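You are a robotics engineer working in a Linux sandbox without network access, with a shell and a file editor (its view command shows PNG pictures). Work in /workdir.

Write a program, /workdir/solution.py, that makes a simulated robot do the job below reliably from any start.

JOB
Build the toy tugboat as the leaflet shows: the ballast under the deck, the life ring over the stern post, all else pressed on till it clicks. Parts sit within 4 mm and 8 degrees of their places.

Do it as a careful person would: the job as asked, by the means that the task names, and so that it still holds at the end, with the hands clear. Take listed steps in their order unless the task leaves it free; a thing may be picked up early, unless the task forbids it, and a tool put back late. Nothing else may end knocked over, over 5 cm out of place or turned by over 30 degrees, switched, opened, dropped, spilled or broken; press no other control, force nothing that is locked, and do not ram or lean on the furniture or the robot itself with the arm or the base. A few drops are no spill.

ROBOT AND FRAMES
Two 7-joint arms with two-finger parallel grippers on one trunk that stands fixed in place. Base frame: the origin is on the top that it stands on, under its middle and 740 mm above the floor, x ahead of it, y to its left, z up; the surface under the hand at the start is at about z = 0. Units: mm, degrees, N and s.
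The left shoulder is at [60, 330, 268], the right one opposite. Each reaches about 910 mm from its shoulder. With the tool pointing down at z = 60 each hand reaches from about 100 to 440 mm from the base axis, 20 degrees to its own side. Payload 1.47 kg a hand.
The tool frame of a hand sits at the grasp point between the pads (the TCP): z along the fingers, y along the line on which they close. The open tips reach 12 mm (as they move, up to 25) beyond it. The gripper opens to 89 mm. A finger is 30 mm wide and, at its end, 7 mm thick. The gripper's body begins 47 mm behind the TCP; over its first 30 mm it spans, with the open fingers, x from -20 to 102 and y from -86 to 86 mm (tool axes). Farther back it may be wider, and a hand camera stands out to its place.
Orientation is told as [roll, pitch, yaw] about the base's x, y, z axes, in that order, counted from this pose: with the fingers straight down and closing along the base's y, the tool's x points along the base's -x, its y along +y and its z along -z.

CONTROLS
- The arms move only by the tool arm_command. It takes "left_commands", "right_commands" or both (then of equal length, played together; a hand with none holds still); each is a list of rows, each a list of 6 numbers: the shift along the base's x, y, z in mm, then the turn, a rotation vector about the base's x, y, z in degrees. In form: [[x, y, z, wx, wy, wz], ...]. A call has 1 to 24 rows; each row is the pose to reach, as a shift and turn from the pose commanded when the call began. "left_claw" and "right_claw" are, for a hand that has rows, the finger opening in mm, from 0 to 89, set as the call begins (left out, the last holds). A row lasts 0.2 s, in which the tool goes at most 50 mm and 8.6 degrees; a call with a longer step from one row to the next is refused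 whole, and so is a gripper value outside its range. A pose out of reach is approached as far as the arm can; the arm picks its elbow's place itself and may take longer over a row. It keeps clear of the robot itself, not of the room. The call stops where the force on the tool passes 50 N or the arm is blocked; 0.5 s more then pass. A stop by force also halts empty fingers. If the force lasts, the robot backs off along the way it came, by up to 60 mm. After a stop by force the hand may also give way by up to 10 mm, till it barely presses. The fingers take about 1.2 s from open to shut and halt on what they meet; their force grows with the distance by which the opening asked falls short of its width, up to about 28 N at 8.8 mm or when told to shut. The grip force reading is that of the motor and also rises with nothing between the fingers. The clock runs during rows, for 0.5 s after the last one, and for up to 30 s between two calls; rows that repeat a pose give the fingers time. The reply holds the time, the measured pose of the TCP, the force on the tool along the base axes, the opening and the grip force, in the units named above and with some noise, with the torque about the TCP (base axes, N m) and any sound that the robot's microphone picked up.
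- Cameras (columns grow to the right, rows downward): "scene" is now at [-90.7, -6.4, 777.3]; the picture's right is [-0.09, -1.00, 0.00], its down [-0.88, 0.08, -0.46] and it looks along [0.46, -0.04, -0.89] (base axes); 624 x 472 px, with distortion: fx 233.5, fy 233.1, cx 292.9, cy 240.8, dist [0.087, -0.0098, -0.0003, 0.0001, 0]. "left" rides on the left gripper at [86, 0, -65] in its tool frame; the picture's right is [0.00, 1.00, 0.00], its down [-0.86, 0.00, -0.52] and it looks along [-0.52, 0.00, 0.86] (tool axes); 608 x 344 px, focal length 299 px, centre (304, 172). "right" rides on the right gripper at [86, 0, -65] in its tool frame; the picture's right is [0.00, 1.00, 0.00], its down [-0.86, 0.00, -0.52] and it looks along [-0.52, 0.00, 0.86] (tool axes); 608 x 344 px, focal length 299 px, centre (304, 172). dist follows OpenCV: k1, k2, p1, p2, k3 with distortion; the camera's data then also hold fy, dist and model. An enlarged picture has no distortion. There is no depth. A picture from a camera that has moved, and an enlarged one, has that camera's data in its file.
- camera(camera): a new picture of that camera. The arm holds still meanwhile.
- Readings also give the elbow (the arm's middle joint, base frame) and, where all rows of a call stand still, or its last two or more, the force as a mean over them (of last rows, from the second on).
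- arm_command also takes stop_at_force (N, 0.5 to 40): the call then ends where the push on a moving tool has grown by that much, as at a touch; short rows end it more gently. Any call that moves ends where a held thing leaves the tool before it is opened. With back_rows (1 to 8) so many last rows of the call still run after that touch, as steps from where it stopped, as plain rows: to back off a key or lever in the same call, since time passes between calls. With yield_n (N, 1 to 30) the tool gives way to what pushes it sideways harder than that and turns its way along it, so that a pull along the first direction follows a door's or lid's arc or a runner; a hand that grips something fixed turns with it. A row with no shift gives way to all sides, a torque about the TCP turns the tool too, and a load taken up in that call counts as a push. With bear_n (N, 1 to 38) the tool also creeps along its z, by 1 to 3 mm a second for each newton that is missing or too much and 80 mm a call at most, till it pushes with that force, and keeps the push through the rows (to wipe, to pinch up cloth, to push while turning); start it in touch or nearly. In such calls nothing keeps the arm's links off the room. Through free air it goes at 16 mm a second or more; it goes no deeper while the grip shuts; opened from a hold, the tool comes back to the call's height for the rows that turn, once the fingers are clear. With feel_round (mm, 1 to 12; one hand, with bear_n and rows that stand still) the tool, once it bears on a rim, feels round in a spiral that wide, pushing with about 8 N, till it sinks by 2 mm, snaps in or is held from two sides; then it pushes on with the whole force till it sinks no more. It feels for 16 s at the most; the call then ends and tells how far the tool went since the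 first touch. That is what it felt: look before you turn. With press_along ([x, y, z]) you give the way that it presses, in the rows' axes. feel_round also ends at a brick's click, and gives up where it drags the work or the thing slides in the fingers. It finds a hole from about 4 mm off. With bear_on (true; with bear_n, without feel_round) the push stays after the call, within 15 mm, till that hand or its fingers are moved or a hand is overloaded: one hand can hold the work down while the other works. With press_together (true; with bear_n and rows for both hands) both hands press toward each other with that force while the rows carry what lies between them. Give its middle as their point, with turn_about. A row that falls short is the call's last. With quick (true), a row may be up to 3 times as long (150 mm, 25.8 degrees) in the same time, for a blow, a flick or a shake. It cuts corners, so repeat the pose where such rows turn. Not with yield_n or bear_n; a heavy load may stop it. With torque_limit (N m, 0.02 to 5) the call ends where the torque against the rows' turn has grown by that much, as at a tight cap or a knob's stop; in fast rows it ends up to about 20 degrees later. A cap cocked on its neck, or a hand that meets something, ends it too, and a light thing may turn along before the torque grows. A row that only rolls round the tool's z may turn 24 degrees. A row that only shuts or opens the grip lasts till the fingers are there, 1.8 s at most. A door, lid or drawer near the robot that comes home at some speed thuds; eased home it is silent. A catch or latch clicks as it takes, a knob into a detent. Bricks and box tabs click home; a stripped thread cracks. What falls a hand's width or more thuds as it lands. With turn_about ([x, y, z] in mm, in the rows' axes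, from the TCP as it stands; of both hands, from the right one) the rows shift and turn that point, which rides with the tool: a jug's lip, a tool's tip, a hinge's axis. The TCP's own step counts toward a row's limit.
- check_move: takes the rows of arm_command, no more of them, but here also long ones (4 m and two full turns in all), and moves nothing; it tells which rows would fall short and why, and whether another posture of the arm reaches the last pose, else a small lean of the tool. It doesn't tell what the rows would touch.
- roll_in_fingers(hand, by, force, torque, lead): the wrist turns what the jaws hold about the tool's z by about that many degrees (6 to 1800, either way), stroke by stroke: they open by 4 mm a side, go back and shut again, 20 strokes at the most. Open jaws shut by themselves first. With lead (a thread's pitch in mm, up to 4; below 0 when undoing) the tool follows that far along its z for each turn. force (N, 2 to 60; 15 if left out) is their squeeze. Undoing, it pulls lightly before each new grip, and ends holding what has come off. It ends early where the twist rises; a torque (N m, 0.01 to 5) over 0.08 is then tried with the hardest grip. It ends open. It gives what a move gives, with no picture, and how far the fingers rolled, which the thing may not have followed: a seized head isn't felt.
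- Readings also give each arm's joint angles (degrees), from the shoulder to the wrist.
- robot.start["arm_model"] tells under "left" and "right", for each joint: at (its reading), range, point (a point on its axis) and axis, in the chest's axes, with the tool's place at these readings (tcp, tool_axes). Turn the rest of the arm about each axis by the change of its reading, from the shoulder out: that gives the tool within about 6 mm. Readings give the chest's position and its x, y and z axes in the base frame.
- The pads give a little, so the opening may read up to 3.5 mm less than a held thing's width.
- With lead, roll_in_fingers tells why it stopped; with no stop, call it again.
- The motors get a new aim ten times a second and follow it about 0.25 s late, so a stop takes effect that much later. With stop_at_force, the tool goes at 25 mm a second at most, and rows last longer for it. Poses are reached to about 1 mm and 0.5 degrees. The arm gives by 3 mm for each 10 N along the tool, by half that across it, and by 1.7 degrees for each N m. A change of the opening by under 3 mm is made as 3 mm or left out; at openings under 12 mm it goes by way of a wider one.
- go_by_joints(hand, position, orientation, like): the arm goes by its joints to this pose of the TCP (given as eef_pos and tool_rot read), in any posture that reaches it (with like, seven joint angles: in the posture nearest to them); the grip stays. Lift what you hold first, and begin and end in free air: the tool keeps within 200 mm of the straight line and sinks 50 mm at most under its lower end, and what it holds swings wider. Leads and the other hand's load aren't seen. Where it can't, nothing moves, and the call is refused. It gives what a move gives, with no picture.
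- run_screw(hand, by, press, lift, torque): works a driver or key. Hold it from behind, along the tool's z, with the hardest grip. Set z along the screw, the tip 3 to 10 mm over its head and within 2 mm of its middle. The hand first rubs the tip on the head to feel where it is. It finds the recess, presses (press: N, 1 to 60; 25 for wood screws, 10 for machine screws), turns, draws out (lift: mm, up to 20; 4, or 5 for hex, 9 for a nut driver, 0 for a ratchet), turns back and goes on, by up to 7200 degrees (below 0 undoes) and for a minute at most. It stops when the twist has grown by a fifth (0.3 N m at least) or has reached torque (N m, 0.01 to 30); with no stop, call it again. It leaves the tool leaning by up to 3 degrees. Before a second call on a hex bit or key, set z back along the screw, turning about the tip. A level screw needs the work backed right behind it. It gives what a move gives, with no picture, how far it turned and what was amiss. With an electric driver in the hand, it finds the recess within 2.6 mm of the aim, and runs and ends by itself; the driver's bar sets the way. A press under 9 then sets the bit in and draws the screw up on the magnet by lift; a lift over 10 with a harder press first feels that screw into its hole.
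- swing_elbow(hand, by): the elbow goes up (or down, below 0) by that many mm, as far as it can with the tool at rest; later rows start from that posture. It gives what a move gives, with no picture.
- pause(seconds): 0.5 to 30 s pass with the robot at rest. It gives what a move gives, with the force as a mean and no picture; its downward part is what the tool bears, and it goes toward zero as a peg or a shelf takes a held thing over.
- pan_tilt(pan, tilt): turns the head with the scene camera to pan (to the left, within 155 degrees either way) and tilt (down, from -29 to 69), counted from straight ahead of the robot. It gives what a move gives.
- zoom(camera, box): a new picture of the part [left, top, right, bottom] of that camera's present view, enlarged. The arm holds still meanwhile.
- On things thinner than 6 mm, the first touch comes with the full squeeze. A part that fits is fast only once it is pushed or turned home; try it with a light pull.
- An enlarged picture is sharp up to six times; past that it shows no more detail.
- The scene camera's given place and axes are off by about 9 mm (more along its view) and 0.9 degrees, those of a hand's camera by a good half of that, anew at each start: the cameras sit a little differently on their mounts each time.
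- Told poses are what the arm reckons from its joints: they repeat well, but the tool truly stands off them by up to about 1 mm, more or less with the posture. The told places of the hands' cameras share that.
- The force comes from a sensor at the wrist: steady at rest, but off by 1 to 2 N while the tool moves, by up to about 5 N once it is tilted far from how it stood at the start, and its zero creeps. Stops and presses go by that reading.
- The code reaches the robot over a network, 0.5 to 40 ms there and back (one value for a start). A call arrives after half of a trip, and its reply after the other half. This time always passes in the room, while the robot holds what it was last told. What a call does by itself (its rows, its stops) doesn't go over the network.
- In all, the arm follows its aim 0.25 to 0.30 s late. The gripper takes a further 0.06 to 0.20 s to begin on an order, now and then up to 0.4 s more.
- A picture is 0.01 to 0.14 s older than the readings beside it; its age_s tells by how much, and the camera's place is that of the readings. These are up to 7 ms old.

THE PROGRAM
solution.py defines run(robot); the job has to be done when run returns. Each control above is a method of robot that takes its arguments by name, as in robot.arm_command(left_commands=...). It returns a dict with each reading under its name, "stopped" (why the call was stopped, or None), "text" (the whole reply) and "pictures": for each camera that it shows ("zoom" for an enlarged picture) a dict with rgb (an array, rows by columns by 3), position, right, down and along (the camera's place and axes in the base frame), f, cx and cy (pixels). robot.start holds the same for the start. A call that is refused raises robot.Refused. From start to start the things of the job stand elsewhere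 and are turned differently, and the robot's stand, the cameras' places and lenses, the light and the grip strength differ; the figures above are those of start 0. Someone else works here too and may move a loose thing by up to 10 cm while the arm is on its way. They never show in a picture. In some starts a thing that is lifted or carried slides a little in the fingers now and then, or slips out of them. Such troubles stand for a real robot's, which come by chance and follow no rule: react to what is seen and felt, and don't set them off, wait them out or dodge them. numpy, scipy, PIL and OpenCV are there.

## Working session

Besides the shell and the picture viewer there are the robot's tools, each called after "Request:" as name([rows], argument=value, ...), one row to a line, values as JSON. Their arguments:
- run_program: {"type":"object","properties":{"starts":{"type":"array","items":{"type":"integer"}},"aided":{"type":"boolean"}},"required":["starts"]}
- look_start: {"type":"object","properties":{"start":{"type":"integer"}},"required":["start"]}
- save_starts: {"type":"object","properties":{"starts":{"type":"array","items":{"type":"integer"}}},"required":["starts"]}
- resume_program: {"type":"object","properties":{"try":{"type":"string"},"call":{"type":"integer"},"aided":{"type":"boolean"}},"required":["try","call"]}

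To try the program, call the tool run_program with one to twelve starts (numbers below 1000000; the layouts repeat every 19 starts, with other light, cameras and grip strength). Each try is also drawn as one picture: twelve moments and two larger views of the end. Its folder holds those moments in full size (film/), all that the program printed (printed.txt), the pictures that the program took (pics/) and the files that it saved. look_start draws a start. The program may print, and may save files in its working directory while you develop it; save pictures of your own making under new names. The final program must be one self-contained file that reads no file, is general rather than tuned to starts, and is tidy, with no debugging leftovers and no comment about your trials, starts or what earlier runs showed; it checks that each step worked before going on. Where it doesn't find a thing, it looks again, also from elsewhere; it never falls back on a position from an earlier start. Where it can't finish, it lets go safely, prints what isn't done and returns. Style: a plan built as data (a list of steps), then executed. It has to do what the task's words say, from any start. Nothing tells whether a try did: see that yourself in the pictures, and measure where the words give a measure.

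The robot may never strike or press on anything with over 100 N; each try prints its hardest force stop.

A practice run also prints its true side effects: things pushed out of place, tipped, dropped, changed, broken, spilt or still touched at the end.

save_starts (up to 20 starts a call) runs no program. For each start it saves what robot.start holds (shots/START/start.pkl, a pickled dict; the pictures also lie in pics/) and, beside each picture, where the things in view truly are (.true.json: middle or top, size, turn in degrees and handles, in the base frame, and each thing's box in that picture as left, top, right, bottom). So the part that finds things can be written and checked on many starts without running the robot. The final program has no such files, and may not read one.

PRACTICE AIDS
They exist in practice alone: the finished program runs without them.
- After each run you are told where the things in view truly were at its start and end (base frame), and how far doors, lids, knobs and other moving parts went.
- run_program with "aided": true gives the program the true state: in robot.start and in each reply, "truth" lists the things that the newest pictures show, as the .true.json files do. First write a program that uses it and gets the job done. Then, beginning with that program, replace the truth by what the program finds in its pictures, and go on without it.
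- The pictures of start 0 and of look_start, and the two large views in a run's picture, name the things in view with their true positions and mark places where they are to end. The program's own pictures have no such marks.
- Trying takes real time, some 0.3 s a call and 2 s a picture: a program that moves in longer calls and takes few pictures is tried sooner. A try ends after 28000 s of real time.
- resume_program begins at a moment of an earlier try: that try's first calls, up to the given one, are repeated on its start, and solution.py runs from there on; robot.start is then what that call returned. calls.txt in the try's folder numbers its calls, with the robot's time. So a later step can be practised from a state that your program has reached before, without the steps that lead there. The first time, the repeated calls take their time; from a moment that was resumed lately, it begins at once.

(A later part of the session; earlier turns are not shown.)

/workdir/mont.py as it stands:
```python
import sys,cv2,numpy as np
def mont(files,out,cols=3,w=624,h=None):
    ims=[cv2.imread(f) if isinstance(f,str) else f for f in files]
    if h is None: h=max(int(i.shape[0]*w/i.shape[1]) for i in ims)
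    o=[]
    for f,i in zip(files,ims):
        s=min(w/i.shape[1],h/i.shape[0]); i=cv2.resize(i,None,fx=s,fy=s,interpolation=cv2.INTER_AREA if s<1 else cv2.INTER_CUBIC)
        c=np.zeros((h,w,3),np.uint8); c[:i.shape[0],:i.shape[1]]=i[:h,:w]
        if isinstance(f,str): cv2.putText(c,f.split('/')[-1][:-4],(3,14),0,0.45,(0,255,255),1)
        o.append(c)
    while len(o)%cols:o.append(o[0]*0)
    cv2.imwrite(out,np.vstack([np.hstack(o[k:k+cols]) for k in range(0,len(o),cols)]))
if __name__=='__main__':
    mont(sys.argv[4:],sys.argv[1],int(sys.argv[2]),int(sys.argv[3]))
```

Request:
run_program(starts=[1906,233,269,1919,1920,1921], aided=true)

```text
start 1906: the program ran to its end; ended at 594 s after 412 calls; force stops 0; side effects: none; picture: runs/035_start1906/film.png
truly, at the start (base frame, mm): tugboat hull middle [231.0, -72.0, 33.0], turned 122.0 degrees; ballast block middle [206.0, 275.0, 13.0], turned -88.0 degrees; life ring middle [209.0, 198.0, 9.0], turned -88.0 degrees; tugboat deck middle [288.0, 214.0, 15.0], turned -88.0 degrees; tugboat cabin middle [285.0, -293.0, 20.0], turned -96.0 degrees; wheelhouse middle [277.0, -367.0, 19.0], turned -96.0 degrees; wheelhouse roof middle [270.0, -438.0, 13.0], turned -96.0 degrees; roof lamp middle [189.0, -428.0, 15.0], turned -96.0 degrees; tugboat funnel middle [203.0, -285.0, 29.0], turned -96.0 degrees; funnel top middle [196.0, -357.0, 11.0], turned -96.0 degrees; toy sailor middle [211.0, 138.0, 22.0], turned -88.0 degrees; tugboat leaflet middle [503.0, -145.0, 133.0], turned -93.0 degrees; deck tray middle [251.0, 212.0, 6.0], turned -88.0 degrees
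truly, at the end (base frame, mm): tugboat hull middle [224.0, -80.0, 33.0], turned 125.0 degrees; life ring middle [262.0, -134.0, 50.0], turned -53.0 degrees; tugboat deck middle [226.0, -82.0, 47.0], turned 125.0 degrees; tugboat cabin middle [219.0, -72.0, 61.0], turned -55.0 degrees; wheelhouse middle [219.0, -72.0, 86.0], turned 125.0 degrees; wheelhouse roof middle [219.0, -72.0, 104.0], turned 125.0 degrees; roof lamp middle [219.0, -72.0, 117.0], turned 15.0 degrees; tugboat funnel middle [244.0, -108.0, 70.0], turned -59.0 degrees; funnel top middle [244.0, -108.0, 94.0], turned 14.0 degrees; toy sailor middle [192.0, -34.0, 63.0], turned 124.0 degrees; yellow t-shirt middle [309.0, 450.0, 42.0], its own corners (two of the hem, then the upper outer ends) [[309.0, 523.0, 5.0], [323.0, 450.0, 5.0], [215.0, 396.0, 5.0], [394.0, 499.0, 5.0]], the middle of its top edge [300.0, 370.0, 11.0], 19% lying open
[594 #412] The tugboat is built.

start 233: the program ran to its end; ended at 562 s after 403 calls; force stops 0; side effects: none; picture: runs/035_start233/film.png
truly, at the start (base frame, mm): tugboat hull middle [305.0, 139.0, 33.0], turned 116.0 degrees; ballast block middle [601.0, 454.0, 13.0], turned -131.0 degrees; life ring middle [551.0, 396.0, 9.0], turned -131.0 degrees; tugboat deck middle [620.0, 353.0, 15.0], turned -131.0 degrees; tugboat cabin middle [263.0, -6.0, 20.0], turned -135.0 degrees; wheelhouse middle [211.0, -58.0, 19.0], turned -135.0 degrees; wheelhouse roof middle [160.0, -109.0, 13.0], turned -135.0 degrees; roof lamp middle [103.0, -50.0, 15.0], turned -135.0 degrees; tugboat funnel middle [205.0, 52.0, 29.0], turned -135.0 degrees; funnel top middle [154.0, 1.0, 11.0], turned -135.0 degrees; toy sailor middle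 [511.0, 351.0, 22.0], turned -131.0 degrees; tugboat leaflet middle [608.0, 79.0, 133.0], turned -131.0 degrees; deck tray middle [590.0, 377.0, 6.0], turned -131.0 degrees
truly, at the end (base frame, mm): tugboat hull middle [298.0, 145.0, 33.0], turned 118.0 degrees; life ring middle [329.0, 87.0, 50.0], turned 167.0 degrees; tugboat deck middle [300.0, 142.0, 47.0], turned 118.0 degrees; tugboat cabin middle [294.0, 153.0, 61.0], turned -62.0 degrees; wheelhouse middle [294.0, 153.0, 86.0], turned -61.0 degrees; wheelhouse roof middle [294.0, 153.0, 104.0], turned -61.0 degrees; roof lamp middle [294.0, 153.0, 117.0], turned -122.0 degrees; tugboat funnel middle [314.0, 115.0, 70.0], turned -109.0 degrees; funnel top middle [314.0, 115.0, 94.0], turned -119.0 degrees; toy sailor middle [272.0, 194.0, 63.0], turned 117.0 degrees
[562 #403] The tugboat is built.

start 269: the program ran to its end; ended at 585 s after 429 calls; force stops 0; side effects: none; picture: runs/035_start269/film.png
truly, at the start (base frame, mm): tugboat hull middle [229.0, -81.0, 33.0], turned 96.0 degrees; ballast block middle [211.0, 270.0, 13.0], turned -91.0 degrees; life ring middle [209.0, 193.0, 9.0], turned -91.0 degrees; tugboat deck middle [289.0, 204.0, 15.0], turned -91.0 degrees; tugboat cabin middle [294.0, -306.0, 20.0], turned -93.0 degrees; wheelhouse middle [289.0, -380.0, 19.0], turned -93.0 degrees; wheelhouse roof middle [285.0, -452.0, 13.0], turned -93.0 degrees; roof lamp middle [203.0, -445.0, 15.0], turned -93.0 degrees; tugboat funnel middle [212.0, -301.0, 29.0], turned -93.0 degrees; funnel top middle [207.0, -373.0, 11.0], turned -93.0 degrees; toy sailor middle [208.0, 133.0, 22.0], turned -91.0 degrees; tugboat leaflet middle [494.0, -56.0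, 133.0], turned -90.0 degrees
truly, at the end (base frame, mm): tugboat hull middle [224.0, -83.0, 33.0], turned 98.0 degrees; life ring middle [233.0, -149.0, 50.0], turned -84.0 degrees; tugboat deck middle [224.0, -86.0, 47.0], turned 97.0 degrees; tugboat cabin middle [222.0, -74.0, 61.0], turned -83.0 degrees; wheelhouse middle [222.0, -74.0, 86.0], turned 97.0 degrees; wheelhouse roof middle [222.0, -74.0, 104.0], turned 98.0 degrees; roof lamp middle [222.0, -74.0, 117.0], turned 4.0 degrees; tugboat funnel middle [228.0, -117.0, 70.0], turned -56.0 degrees; funnel top middle [228.0, -117.0, 94.0], turned -25.0 degrees; toy sailor middle [216.0, -28.0, 63.0], turned 97.0 degrees; yellow t-shirt middle [309.0, 449.0, 42.0], its own corners (two of the hem, then the upper outer ends) [[309.0, 523.0, 5.0], [323.0, 450.0, 5.0], [216.0, 396.0, 5.0], [394.0, 499.0, 5.0]], the middle of its top edge [300.0, 370.0, 11.0], 19% lying open
[585 #429] The tugboat is built.

start 1919: the program ran to its end; ended at 580 s after 423 calls; force stops 0; side effects: none; picture: runs/035_start1919/film.png
truly, at the start (base frame, mm): tugboat hull middle [209.0, -58.0, 33.0], turned -85.0 degrees; ballast block middle [194.0, 264.0, 13.0], turned -83.0 degrees; life ring middle [203.0, 188.0, 9.0], turned -83.0 degrees; tugboat deck middle [281.0, 210.0, 15.0], turned -83.0 degrees; tugboat cabin middle [281.0, -298.0, 20.0], turned -92.0 degrees; wheelhouse middle [278.0, -372.0, 19.0], turned -92.0 degrees; wheelhouse roof middle [275.0, -444.0, 13.0], turned -92.0 degrees; roof lamp middle [194.0, -439.0, 15.0], turned -92.0 degrees; tugboat funnel middle [199.0, -295.0, 29.0], turned -92.0 degrees; funnel top middle [196.0, -367.0, 11.0], turned -92.0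 degrees; toy sailor middle [211.0, 128.0, 22.0], turned -83.0 degrees; tugboat leaflet middle [482.0, -40.0, 133.0], turned -98.0 degrees; deck tray middle [244.0, 205.0, 6.0], turned -83.0 degrees
truly, at the end (base frame, mm): tugboat hull middle [205.0, -60.0, 33.0], turned -85.0 degrees; life ring middle [199.0, 6.0, 50.0], turned -94.0 degrees; tugboat deck middle [204.0, -57.0, 47.0], turned -85.0 degrees; tugboat cabin middle [206.0, -70.0, 61.0], turned -85.0 degrees; wheelhouse middle [206.0, -70.0, 86.0], turned 95.0 degrees; wheelhouse roof middle [206.0, -70.0, 104.0], turned 95.0 degrees; roof lamp middle [206.0, -70.0, 117.0], turned 18.0 degrees; tugboat funnel middle [202.0, -26.0, 70.0], turned -42.0 degrees; funnel top middle [202.0, -26.0, 94.0], turned 32.0 degrees; toy sailor middle [209.0, -116.0, 63.0], turned -86.0 degrees
[580 #423] The tugboat is built.

start 1920: the program ran to its end; ended at 580 s after 426 calls; force stops 0; side effects: none; picture: runs/035_start1920/film.png
truly, at the start (base frame, mm): tugboat hull middle [384.0, 196.0, 33.0], turned -94.0 degrees; ballast block middle [626.0, 474.0, 13.0], turned -135.0 degrees; life ring middle [571.0, 420.0, 9.0], turned -135.0 degrees; tugboat deck middle [637.0, 372.0, 15.0], turned -135.0 degrees; tugboat cabin middle [283.0, 4.0, 20.0], turned -137.0 degrees; wheelhouse middle [229.0, -46.0, 19.0], turned -137.0 degrees; wheelhouse roof middle [176.0, -95.0, 13.0], turned -137.0 degrees; roof lamp middle [122.0, -34.0, 15.0], turned -137.0 degrees; tugboat funnel middle [227.0, 64.0, 29.0], turned -137.0 degrees; funnel top middle [174.0, 15.0, 11.0], turned -137.0 degrees; toy sailor middle [529.0, 377.0, 22.0], turned -135.0 degrees; tugboat leaflet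 middle [593.0, 62.0, 133.0], turned -134.0 degrees; cabin tray middle [203.0, -16.0, 6.0], turned -137.0 degrees
truly, at the end (base frame, mm): tugboat hull middle [375.0, 202.0, 33.0], turned -94.0 degrees; life ring middle [378.0, 267.0, 50.0], turned 146.0 degrees; tugboat deck middle [375.0, 205.0, 47.0], turned -94.0 degrees; tugboat cabin middle [374.0, 192.0, 61.0], turned -94.0 degrees; wheelhouse middle [374.0, 192.0, 86.0], turned -94.0 degrees; wheelhouse roof middle [374.0, 192.0, 104.0], turned -94.0 degrees; roof lamp middle [374.0, 192.0, 117.0], turned -108.0 degrees; tugboat funnel middle [377.0, 236.0, 70.0], turned -96.0 degrees; funnel top middle [377.0, 236.0, 94.0], turned -81.0 degrees; toy sailor middle [371.0, 146.0, 63.0], turned -95.0 degrees
[580 #426] The tugboat is built.

start 1921: the program ran to its end; ended at 617 s after 470 calls; force stops 0; side effects: none; picture: runs/035_start1921/film.png
truly, at the start (base frame, mm): tugboat hull middle [194.0, -60.0, 33.0], turned 8.0 degrees; ballast block middle [205.0, 312.0, 13.0], turned -92.0 degrees; life ring middle [203.0, 235.0, 9.0], turned -92.0 degrees; tugboat deck middle [283.0, 245.0, 15.0], turned -92.0 degrees; tugboat cabin middle [283.0, -198.0, 20.0], turned -97.0 degrees; wheelhouse middle [274.0, -271.0, 19.0], turned -97.0 degrees; wheelhouse roof middle [266.0, -343.0, 13.0], turned -97.0 degrees; roof lamp middle [185.0, -331.0, 15.0], turned -97.0 degrees; tugboat funnel middle [201.0, -188.0, 29.0], turned -97.0 degrees; funnel top middle [193.0, -259.0, 11.0], turned -97.0 degrees; toy sailor middle [201.0, 175.0, 22.0], turned -92.0 degrees; tugboat leaflet middle [496.0, 70.0, 133.0], turned -92.0 degrees; cabin tray middle [235.0, -264.0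, 6.0], turned -97.0 degrees; deck tray middle [245.0, 246.0, 6.0], turned -92.0 degrees
truly, at the end (base frame, mm): tugboat hull middle [192.0, -55.0, 33.0], turned 8.0 degrees; life ring middle [127.0, -64.0, 50.0], turned -69.0 degrees; tugboat deck middle [189.0, -55.0, 47.0], turned 8.0 degrees; tugboat cabin middle [202.0, -54.0, 61.0], turned 8.0 degrees; wheelhouse middle [202.0, -54.0, 86.0], turned -172.0 degrees; wheelhouse roof middle [202.0, -54.0, 104.0], turned 8.0 degrees; roof lamp middle [202.0, -54.0, 117.0], turned -28.0 degrees; tugboat funnel middle [158.0, -59.0, 70.0], turned -92.0 degrees; funnel top middle [158.0, -59.0, 94.0], turned -75.0 degrees; toy sailor middle [248.0, -48.0, 63.0], turned 6.0 degrees; yellow t-shirt middle [309.0, 550.0, 42.0], its own corners (two of the hem, then the upper outer ends) [[309.0, 623.0, 5.0], [323.0, 550.0, 5.0], [215.0, 496.0, 5.0], [394.0, 599.0, 5.0]], the middle of its top edge [300.0, 470.0, 11.0], 19% lying open; small washing basket middle [310.0, 550.0, 43.0], turned -180.0 degrees
[617 #470] The tugboat is built.
```

```bash
cd /workdir; python3 dev/sum.py 035; grep -h calibrate runs/035_*/trace.txt | cut -c1-170; cat dev/sum.py
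```

```text
035_start233 561.5s ball:L deck:Lbbb! funn:Lbb! cabi:L~bb! sail:gggL(-2)~b! life:L ftop:LbbbTbb! whee:L~b! roof:Lbbb! lamp:Lb! 
035_start269 584.8s ball:L<#93 ballast didn't go onto its seat.> deck:L~bbbTbbb! funn:R~b! cabi:RbbbTbbb! sail:gggRb! life:R ftop:Rb! whee:R~bb! roof:Rb! lamp:Rbb! 
035_start1906 594.1s ball:L(-2) deck:Lbb! funn:R~bb! cabi:R~bbbTbbb! sail:gggR(-2)~~b! life:R ftop:R(2)b! whee:R(-5)~bb! roof:Rbbb! lamp:Rb! 
035_start1919 580.1s ball:L deck:Lb! funn:R~bb! cabi:R<#167 cabin needs another grasp.>R~bbbTbbb! sail:gggR(-2)~b! life:R ftop:Rb! whee:R(-2)(-5)bbbTbbb! roof:Rbb! lamp:Rbb! 
035_start1920 580.1s ball:L<#75 ballast needs another grasp.>L deck:LbbbTbbb! funn:L~b! cabi:Lbbb! sail:gggL(-3)~b! life:L ftop:Lb! whee:L(-2)~bbbTbbb! roof:L~b! lamp:L~bbb! 
035_start1921 617.2s ball:L deck:Lb! funn:Lb! cabi:Lb! sail:gLb! life:L ftop:R~b! whee:R~b! roof:LbbbTbbb! lamp:R<#415 fingers didn't get round lamp.>XRb! 
[  67.0 #51] calibrate right [230.28 -74.8    0.   122.61   0.  ] 0.93 [-0.56 -5.43  3.21 -0.42  0.36  0.06] ([231.0, -72.0, 33.0], 122.0, 0)
[ 100.4 #68] calibrate left [232.   -73.02  -0.   122.49   0.  ] 0.96 [ 0.2   2.22  6.8  -0.46 -0.75 -0.4 ] ([231.0, -72.0, 33.0], 122.0, 0)
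[  70.4 #52] calibrate right [209.59 -56.14   0.   -85.07   0.  ] 0.96 [-0.23 -3.91 -1.69  0.1   0.37 -0.07] ([209.0, -58.0, 33.0], -85.0, 0)
[ 101.6 #69] calibrate left [208.45 -55.66  -0.   -84.9    0.  ] 0.96 [ 0.88  2.94 -2.73  0.3   0.46 -0.32] ([209.0, -58.0, 33.0], -85.0, 0)
[  76.1 #53] calibrate right [385.59 196.68   0.   -93.5    0.  ] 0.96 [  2.98  -0.11 -10.29   0.21   0.06  -0.73] ([384.0, 196.0, 33.0], -94.0, 0)
[ 105.4 #69] calibrate left [383.12 198.48  -0.   -93.74   0.  ] 0.93 [-1.95  3.01 -9.83 -0.28  0.78  0.38] ([384.0, 196.0, 33.0], -94.0, 0)
[  76.6 #53] calibrate right [190.61 -59.62   0.     7.56   0.  ] 0.94 [ 4.37 -4.07  2.2  -0.39  0.25  0.  ] ([194.0, -60.0, 33.0], 8.0, 0)
[ 108.9 #73] calibrate left [191.95 -61.01  -0.     7.51   0.  ] 0.94 [-0.39 -1.72 -2.12 -0.21 -0.13  0.24] ([194.0, -60.0, 33.0], 8.0, 0)
[  74.7 #51] calibrate right [306.48 137.87   0.   116.22   0.  ] 0.87 [10.38 -1.79 -3.73  0.14  0.8   0.01] ([305.0, 139.0, 33.0], 116.0, 0)
[ 108.3 #69] calibrate left [305.09 137.25   0.   116.27   0.  ] 0.95 [ -2.     1.32 -10.9   -0.06  -0.51  -0.57] ([305.0, 139.0, 33.0], 116.0, 0)
[  67.6 #51] calibrate right [229.23 -82.26   0.    96.35   0.  ] 0.97 [ 2.99 -4.08 12.79  0.55  0.14 -0.5 ] ([229.0, -81.0, 33.0], 96.0, 0)
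[  97.1 #67] calibrate left [229.03 -83.57   0.    96.36   0.  ] 0.93 [-5.36 -3.19  4.16  0.24  0.17 -0.11] ([229.0, -81.0, 33.0], 96.0, 0)
import sys,re,glob,os
for d in sorted(glob.glob(f'/workdir/runs/{sys.argv[1]}*'),key=lambda s:int(s.split('start')[1])):
    if not os.path.exists(d+'/trace.txt'): continue
    T=open(d+'/trace.txt').read().split('\n'); o=[]; cur=''
    for l in T:
        m=re.match(r'\[\s*([\d.]+) #(\d+)\]\s*(.*)',l)
        if not m: continue
        t,n,s=m.groups()
        if s.startswith('=='): cur+=re.search(r' (left|right) ',s).group(1)[0].upper()
        elif "'stop_at_force': 10" in s: cur+='~'
        elif 'bear_n' in s and int(re.search(r"n': (\d+)",s).group(1))>9: cur+='b'
        elif s.startswith('put down'): cur+='D'
        elif s.startswith('top press'): cur+='T'
        elif s.startswith('unwound'): pass
        elif s.startswith('elbow'): pass
        elif s.startswith('examine'): cur+='X'
        elif s.startswith('drag'): cur+='DRAG'
        elif s.startswith('INJECT'): cur+='{'+s[7:12].strip()+'}'
        elif s.startswith('gaze'): cur+='g'
        elif s.startswith('slip'):
            z=float(re.search(r'\[(.*?)\]',s).group(1).split()[2])
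            if abs(z)>1.5: cur+=f'({z:.0f})'
        elif s.startswith('MOUNTED'): o.append(s[8:].replace('funnel top','ftop')[:4]+':'+cur); cur=''
        elif s.startswith('PRINT') and 'is built' not in s: cur+=f'<#{n} '+s[6:].replace('Setback: ','').replace('the ','')[:60]+'>'
        elif s.startswith(('BUG','hook')): cur+=f'<#{n} {s[:30]}>'
        if 'snap' in s: cur+='!'
        if 'pop' in s: cur+='POP'
        if 'thud' in s: cur+='*'
    print(os.path.basename(d),f'{t}s',' '.join(o),cur)
```

View /workdir/runs/035_start233/film.png

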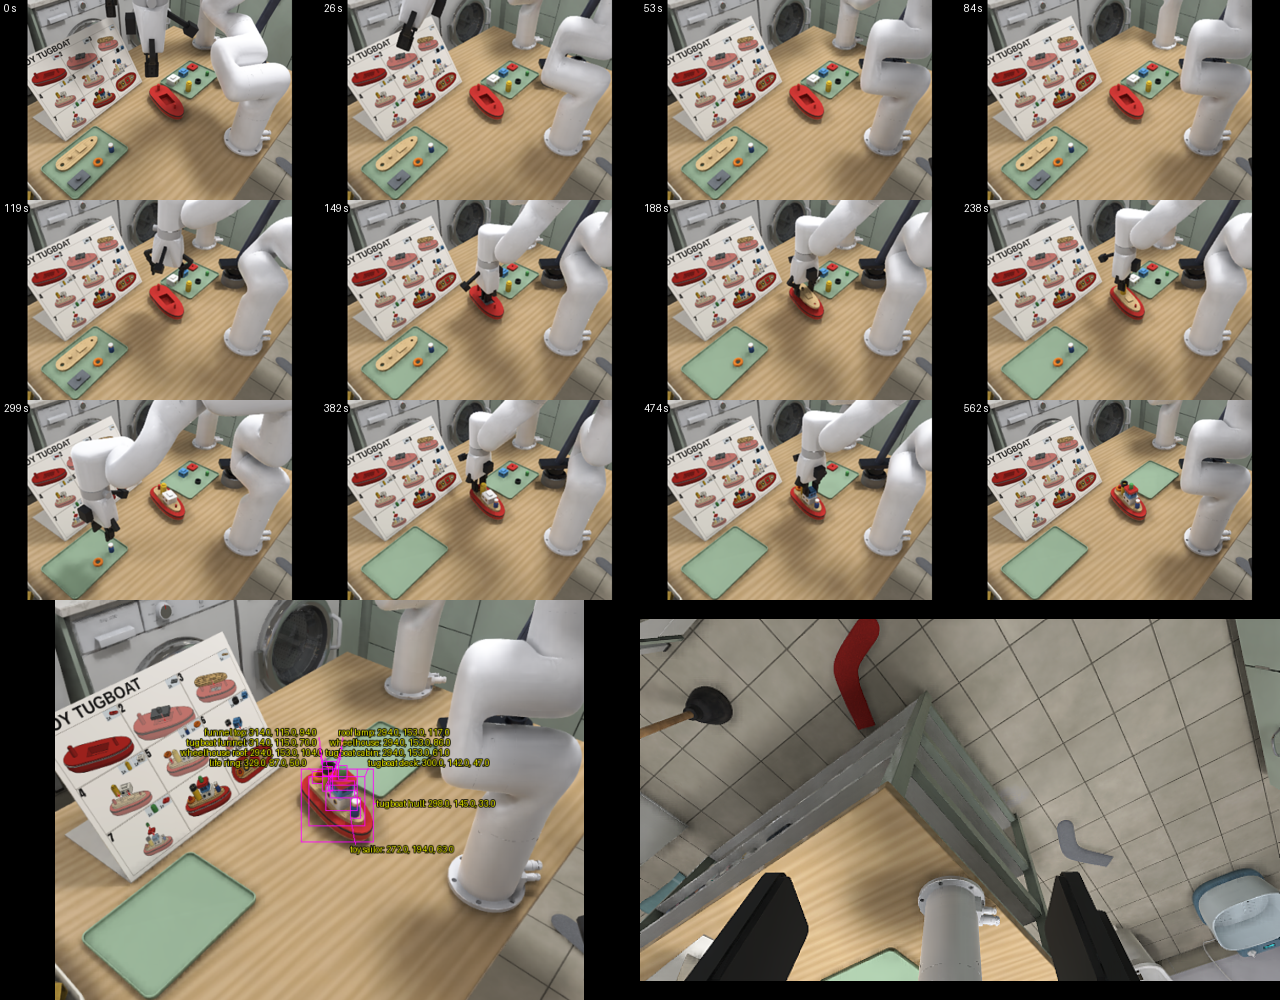

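```bash
cd /workdir && awk '/== ballast/{f=1} /MOUNTED ballast/{print; exit} f' runs/035_start269/trace.txt | cut -c1-220; echo; awk '/== ballast/{f=1} /MOUNTED ballast/{print; exit} f' runs/034_start228/trace.txt | cut -c1-220; echo; awk '/== lamp/{f=1} /MOUNTED lamp/{print; exit} f' runs/035_start1921/trace.txt | cut -c1-220; ls runs/035_start269/*ballast* runs/035_start1921/*lamp*
```

```text
[  97.1 #69] == ballast left [165. -22.  41.  22.  14.   0.] w 14 top 169.0
[ 108.6 #71]       at left [165. -22. 102.  22.  14.  -0.] [  8. -44.  10. 173.  11.  65.   8.]
[ 108.6 #73]   locate ballast [211.47 269.05   4.2   88.71   0.  ] 1.0 ([211.0, 270.0, 13.0], -91.0, 0)
[ 119.9 #79]   held ballast [211.17 268.7   89.96] [0.96, 0.92] gap 14.1
[ 123.3 #82]       at left [448. -67. 121.  73.  14.  -0.] [ 25.  10.  38. 126.   9.  52.  62.]
[ 123.3 #82]   insert ballast [448. -67.  53.  72.  14.  -0.] [ 25.  10.  38. 126.   9.  52.  62.]
[ 123.3 #83]   slip ballast [ 0.24  1.   -1.45  0.46 -0.56  2.25] 0.99
[ 123.3 #84]   hull [229.29 -83.75  96.31] [1.0] ([229.0, -81.0, 33.0], 96.0, 0)
[ 127.1 #87]   slip ballast [-0.   -0.   -0.07  0.    0.    0.03] 0.96
[ 127.1 #87]   hull [229.21 -83.32  96.34] [1.0] ([229.0, -81.0, 33.0], 96.0, 0)
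[ 127.1 #87]   offset ballast [ 0.  -0.1 29.4]
[ 136.8 #90]     left {'stop_at_force': 3} stop [233.5 -82.8  54.6] F [ 0.  -0.2  0.1] gap 14.1 []
[ 136.8 #91]   slip ballast [ 0.36  6.47 -1.08 15.93 -1.16  1.42] 0.98
[ 136.8 #91]   hull [228.79 -83.34  96.51] [0.87] ([229.0, -81.0, 33.0], 96.0, 0)
[ 136.8 #91]   offset ballast [-5.7  0.2 -1.4]
[ 139.8 #93]   slip ballast [-0.    0.   -0.01  0.    0.    0.21] 0.98
[ 139.8 #93] PRINT Setback: the ballast didn't go onto its seat.
[ 142.5 #96]       at left [448. -67. 123.  70.  13.  -1.] [ 25.  10.  38. 126.   8.  52.  60.]
[ 142.5 #96]   insert ballast [448. -67.  55.  70.  13.  -1.] [ 25.  10.  38. 126.   8.  52.  60.]
[ 142.5 #97]   slip ballast [ 0.    0.    0.06 -0.   -0.   -0.01] 0.97
[ 142.5 #98]   hull [229.26 -83.51  96.46] [1.0] ([229.0, -81.0, 33.0], 97.0, 0)
[ 145.1 #101]   slip ballast [-0.   -0.   -0.08  0.    0.    0.03] 0.97
[ 145.1 #101]   hull [229.11 -83.5   96.47] [0.96] ([229.0, -81.0, 33.0], 97.0, 0)
[ 145.1 #101]   offset ballast [ 0.6 -0.4 29.9]
[ 154.8 #104]     left {'stop_at_force': 3} stop [233.3 -83.   54.6] F [-0.1  0.1  0.4] gap 14.1 []
[ 154.8 #105]   slip ballast [ 0.    0.    0.32 -0.   -0.   -0.04] 0.98
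[ 154.8 #105]   hull [229.11 -83.18  96.44] [1.0] ([229.0, -81.0, 33.0], 97.0, 0)
[ 154.8 #105]   offset ballast [ 0.2  0.4 -0.2]
[ 157.5 #108]   hull [229.1  -83.53  96.43] [1.0] ([229.0, -81.0, 33.0], 97.0, 0)
[ 157.5 #108]   seat ballast [-0.04 -2.44  1.5  -0.    0.   -0.03] 0.77 ([230.0, -83.0, 25.0], -83.0, 0)
[ 157.5 #108] MOUNTED ballast

[  96.1 #71] == ballast left [152. -26.  41.  26.  14.   0.] w 14 top 169.0
[ 104.8 #73]       at left [153. -25. 102.  26.  14.  -0.] [ 11. -50.   9. 176.  12.  68.  11.]
[ 104.8 #75]   locate ballast [195.71 264.47   4.2   97.     0.  ] 0.95 ([194.0, 264.0, 13.0], -83.0, 0)
[ 115.5 #81]   held ballast [195.61 264.48  98.82] [0.81, 0.85] gap 14.0
[ 119.0 #84]       at left [416. -68. 121.  71.  14.  -0.] [ 25.   3.  38. 133.  14.  51.  57.]
[ 119.0 #84]   insert ballast [415. -68.  53.  72.  14.  -0.] [ 25.   3.  38. 133.  14.  51.  57.]
[ 119.0 #85]   slip ballast [ 0.05  1.44 -0.88 -0.17  0.41 -1.24] 0.97
[ 119.0 #86]   hull [209.21 -56.27 -85.33] [1.0] ([209.0, -58.0, 33.0], -85.0, 0)
[ 122.6 #89]   slip ballast [-0.   -0.   -0.1  -0.   -0.   -0.04] 0.93
[ 122.6 #89]   hull [209.23 -56.49 -85.34] [0.99] ([209.0, -58.0, 33.0], -85.0, 0)
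[ 122.6 #89]   offset ballast [ 0.3 -0.4 29.5]
[ 132.1 #92]     left {'stop_at_force': 3} stop [214.7 -55.7  53.6] F [-0.1  0.1  0.6] gap 14.0 []
[ 132.1 #93]   slip ballast [ 0.04  6.99 -1.33 15.86 -0.09  0.22] 0.92
[ 132.1 #93]   hull [209.31 -56.74 -85.65] [0.91] ([209.0, -58.0, 33.0], -85.0, 0)
[ 132.1 #93]   offset ballast [-6.6 -0.9 -1.5]
[ 134.9 #95]   slip ballast [ 0.   -0.    0.04 -0.   -0.   -0.31] 0.95
[ 134.9 #95] PRINT Setback: the ballast didn't go onto its seat.
[ 137.8 #98]       at left [417. -68. 121.  73.  14.   0.] [ 25.   3.  38. 132.  14.  51.  58.]
[ 137.8 #98]   insert ballast [416. -68.  54.  73.  14.   0.] [ 25.   3.  38. 132.  14.  51.  58.]
[ 137.8 #99]   slip ballast [-0.   -0.    0.11  0.    0.   -0.08] 0.95
[ 137.8 #100]   hull [209.45 -56.39 -85.55] [1.0] ([209.0, -58.0, 33.0], -85.0, 0)
[ 140.6 #103]   slip ballast [ 0.    0.   -0.11 -0.   -0.    0.14] 0.93
[ 140.6 #103]   hull [209.43 -56.14 -85.57] [0.99] ([209.0, -58.0, 33.0], -85.0, 0)
[ 140.6 #103]   offset ballast [-0.5 -0.2 29.8]
[ 150.0 #106]     left {'stop_at_force': 3} stop [214.1 -56.4  53.7] F [-0.1 -0.1  0.2] gap 14.0 []
[ 150.0 #107]   slip ballast [ 0.   -0.    0.3  -0.    0.   -0.41] 0.9
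[ 150.0 #107]   hull [209.56 -56.44 -85.61] [0.99] ([209.0, -58.0, 33.0], -85.0, 0)
[ 150.0 #107]   offset ballast [-0.4  0.   0.1]
[ 152.6 #110]   hull [209.59 -56.58 -85.59] [0.98] ([209.0, -58.0, 33.0], -85.0, 0)
[ 152.6 #110]   seat ballast [  0.27   2.13   1.5    0.    -0.   179.51] 0.79 ([209.0, -56.0, 25.0], -86.0, 0)
[ 152.6 #110] MOUNTED ballast

[ 524.4 #407] == lamp right [124.  -0.  36.   0.  28.   0.] w 16 top 351.0
[ 529.2 #409]       at right [124.  -0.  97.   0.  28.   0.] [-31. -40.  34. 169.  18.  76. -18.]
[ 529.2 #411]   locate lamp [ 183.98 -329.88    4.2     0.      0.  ] 0.97 ([185.0, -331.0, 15.0], -97.0, 0)
[ 538.4 #415]   not held lamp [ 179.51 -326.11    0.  ] [0.33, 0.5] gap 24.0
[ 538.4 #415] PRINT Setback: the fingers didn't get round the lamp.
[ 543.8 #418]       at right [124.  -2. 262.  92. -15.  -0.] [ -7. -77. -12. 159.   3.  99. -99.]
[ 545.6 #420]   notice lamp[ 258. -343.    4.    0.    0.]
[ 555.4 #425]   elbow right [-48. -73.  44. 170.  42.  80.  37.] [-18. -58.  15. 173.  14.  65.  62.] 0.2 1.4
[ 555.4 #425]       at right [199.  -5. 140. -74.   0.  -0.] [-18. -58.  15. 173.  14.  65.  62.]
[ 558.7 #429]       at right [202.  -4. 141.   0.   0.   0.] [ -2. -56.  -2. 173.  -2.  62.   1.]
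[ 562.1 #433]       at right [198.  -3. 141.  74.  -0.   0.] [ 14. -59. -18. 173. -17.  66. -60.]
[ 562.1 #435]   examine lamp lead [ 258. -343.   14.] -> [ 257.9 -342.2   14.2] [-16.   0.] 0.99 3 ([259.0, -343.0, 15.0], -96.0, 0)
[ 562.1 #437] == lamp right [200.  -4.  34.   3.   7.  -0.] w 16 top 152.0
[ 576.0 #440]       at right [200.  -4.  93.   3.   7.   0.] [ -2. -39.  -2. 173.  -2.  53.  -1.]
[ 576.0 #442]   locate lamp [ 258.36 -342.18    4.2   -16.02    0.  ] 1.0 ([259.0, -343.0, 15.0], -96.0, 0)
[ 585.9 #448]   held lamp [ 258.3  -341.79  -16.02] [1.0, 0.96] gap 16.0
[ 590.7 #451]       at right [312.  63. 164.   5.   7.   0.] [ 37. -23.  25. 147.  10.  61. -14.]
[ 590.7 #451]   insert lamp [313.  63. 135.   5.   7.   0.] [ 37. -23.  25. 147.  10.  61. -14.]
[ 590.7 #452]   slip lamp [-0.   -0.   -0.03 -0.    0.    0.  ] 1.0
[ 590.7 #453]   hull [189.45 -53.84   7.65] [0.96] ([192.0, -55.0, 33.0], 8.0, 0)
[ 593.9 #456]   slip lamp [ 0.    0.   -0.01 -0.    0.    0.  ] 1.0
[ 593.9 #456]   hull [189.05 -54.09   7.5 ] [0.93] ([192.0, -55.0, 33.0], 8.0, 0)
[ 593.9 #456]   offset lamp [ 0.1 -0.3 17.7]
[ 599.3 #458]     right {'stop_at_force': 3} stop [202.4 -50.  136.3] F [-0.4 -0.1  0.8] gap 16.0 []
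[ 599.3 #459]   slip lamp [ 0.    0.   -0.01 -0.    0.    0.  ] 1.0
[ 599.3 #459]   hull [189.1  -53.97   7.53] [0.9] ([192.0, -55.0, 33.0], 8.0, 0)
[ 599.3 #459]   offset lamp [0.5 0.1 1.5]
[ 601.5 #460]     right {'bear_n': 18}  [202.3 -50.  134.8] F [-1.2 -2.8 17.1] gap 16.0 ['heard: snap']
[ 602.9 #461]     right {'bear_n': 2}  [201.9 -50.4 135. ] F [0.9 0.5 2.9] gap 16.0 []
[ 605.2 #463] MOUNTED lamp
runs/035_start1921/411_locate_lamp.jpg
runs/035_start1921/415_held_lamp.jpg
runs/035_start1921/435_exam0_lamp.jpg
runs/035_start1921/435_exam1_lamp.jpg
runs/035_start1921/435_exam2_lamp.jpg
runs/035_start1921/442_locate_lamp.jpg
runs/035_start1921/448_held_lamp.jpg
runs/035_start1921/452_slip_lamp.jpg
runs/035_start1921/456_slip_lamp.jpg
runs/035_start1921/459_slip_lamp.jpg
runs/035_start269/073_locate_ballast.jpg
runs/035_start269/079_held_ballast.jpg
runs/035_start269/083_slip_ballast.jpg
runs/035_start269/087_slip_ballast.jpg
runs/035_start269/091_slip_ballast.jpg
runs/035_start269/093_slip_ballast.jpg
runs/035_start269/097_slip_ballast.jpg
runs/035_start269/101_slip_ballast.jpg
runs/035_start269/105_slip_ballast.jpg
runs/035_start269/108_seat_ballast.jpg
```

```bash
cd /workdir && python3 mont.py /tmp/m.png 2 800 runs/035_start269/{091,105}_slip_ballast.jpg runs/034_start228/{093,107}_slip_ballast.jpg; ls dev
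```

```text
a1.py
a2.py
base.py
c1.py
c2.py
c3.py
c4.py
d1.py
d2.py
dbg.py
dims.pkl
dims.py
dims2.pkl
dims2.py
e1.py
e2.py
e3.py
e4.py
e5.py
e6.py
e7.py
f1.py
f2.py
f3.py
faults.py
geo.py
h1.py
h2.py
h3.py
hooks.py
l1.py
l2.py
layouts.py
light.py
light2.py
lint.py
m1.py
m2.py
mkexp.py
off.py
pic.py
s1.py
s2.py
s3.py
s4.py
s5.py
shares.py
slides.py
sub.py
sum.py
sv.py
sym.py
t_arm.py
tr.sh
truth1.py
viewlog.py
x1.py
x2.py
```

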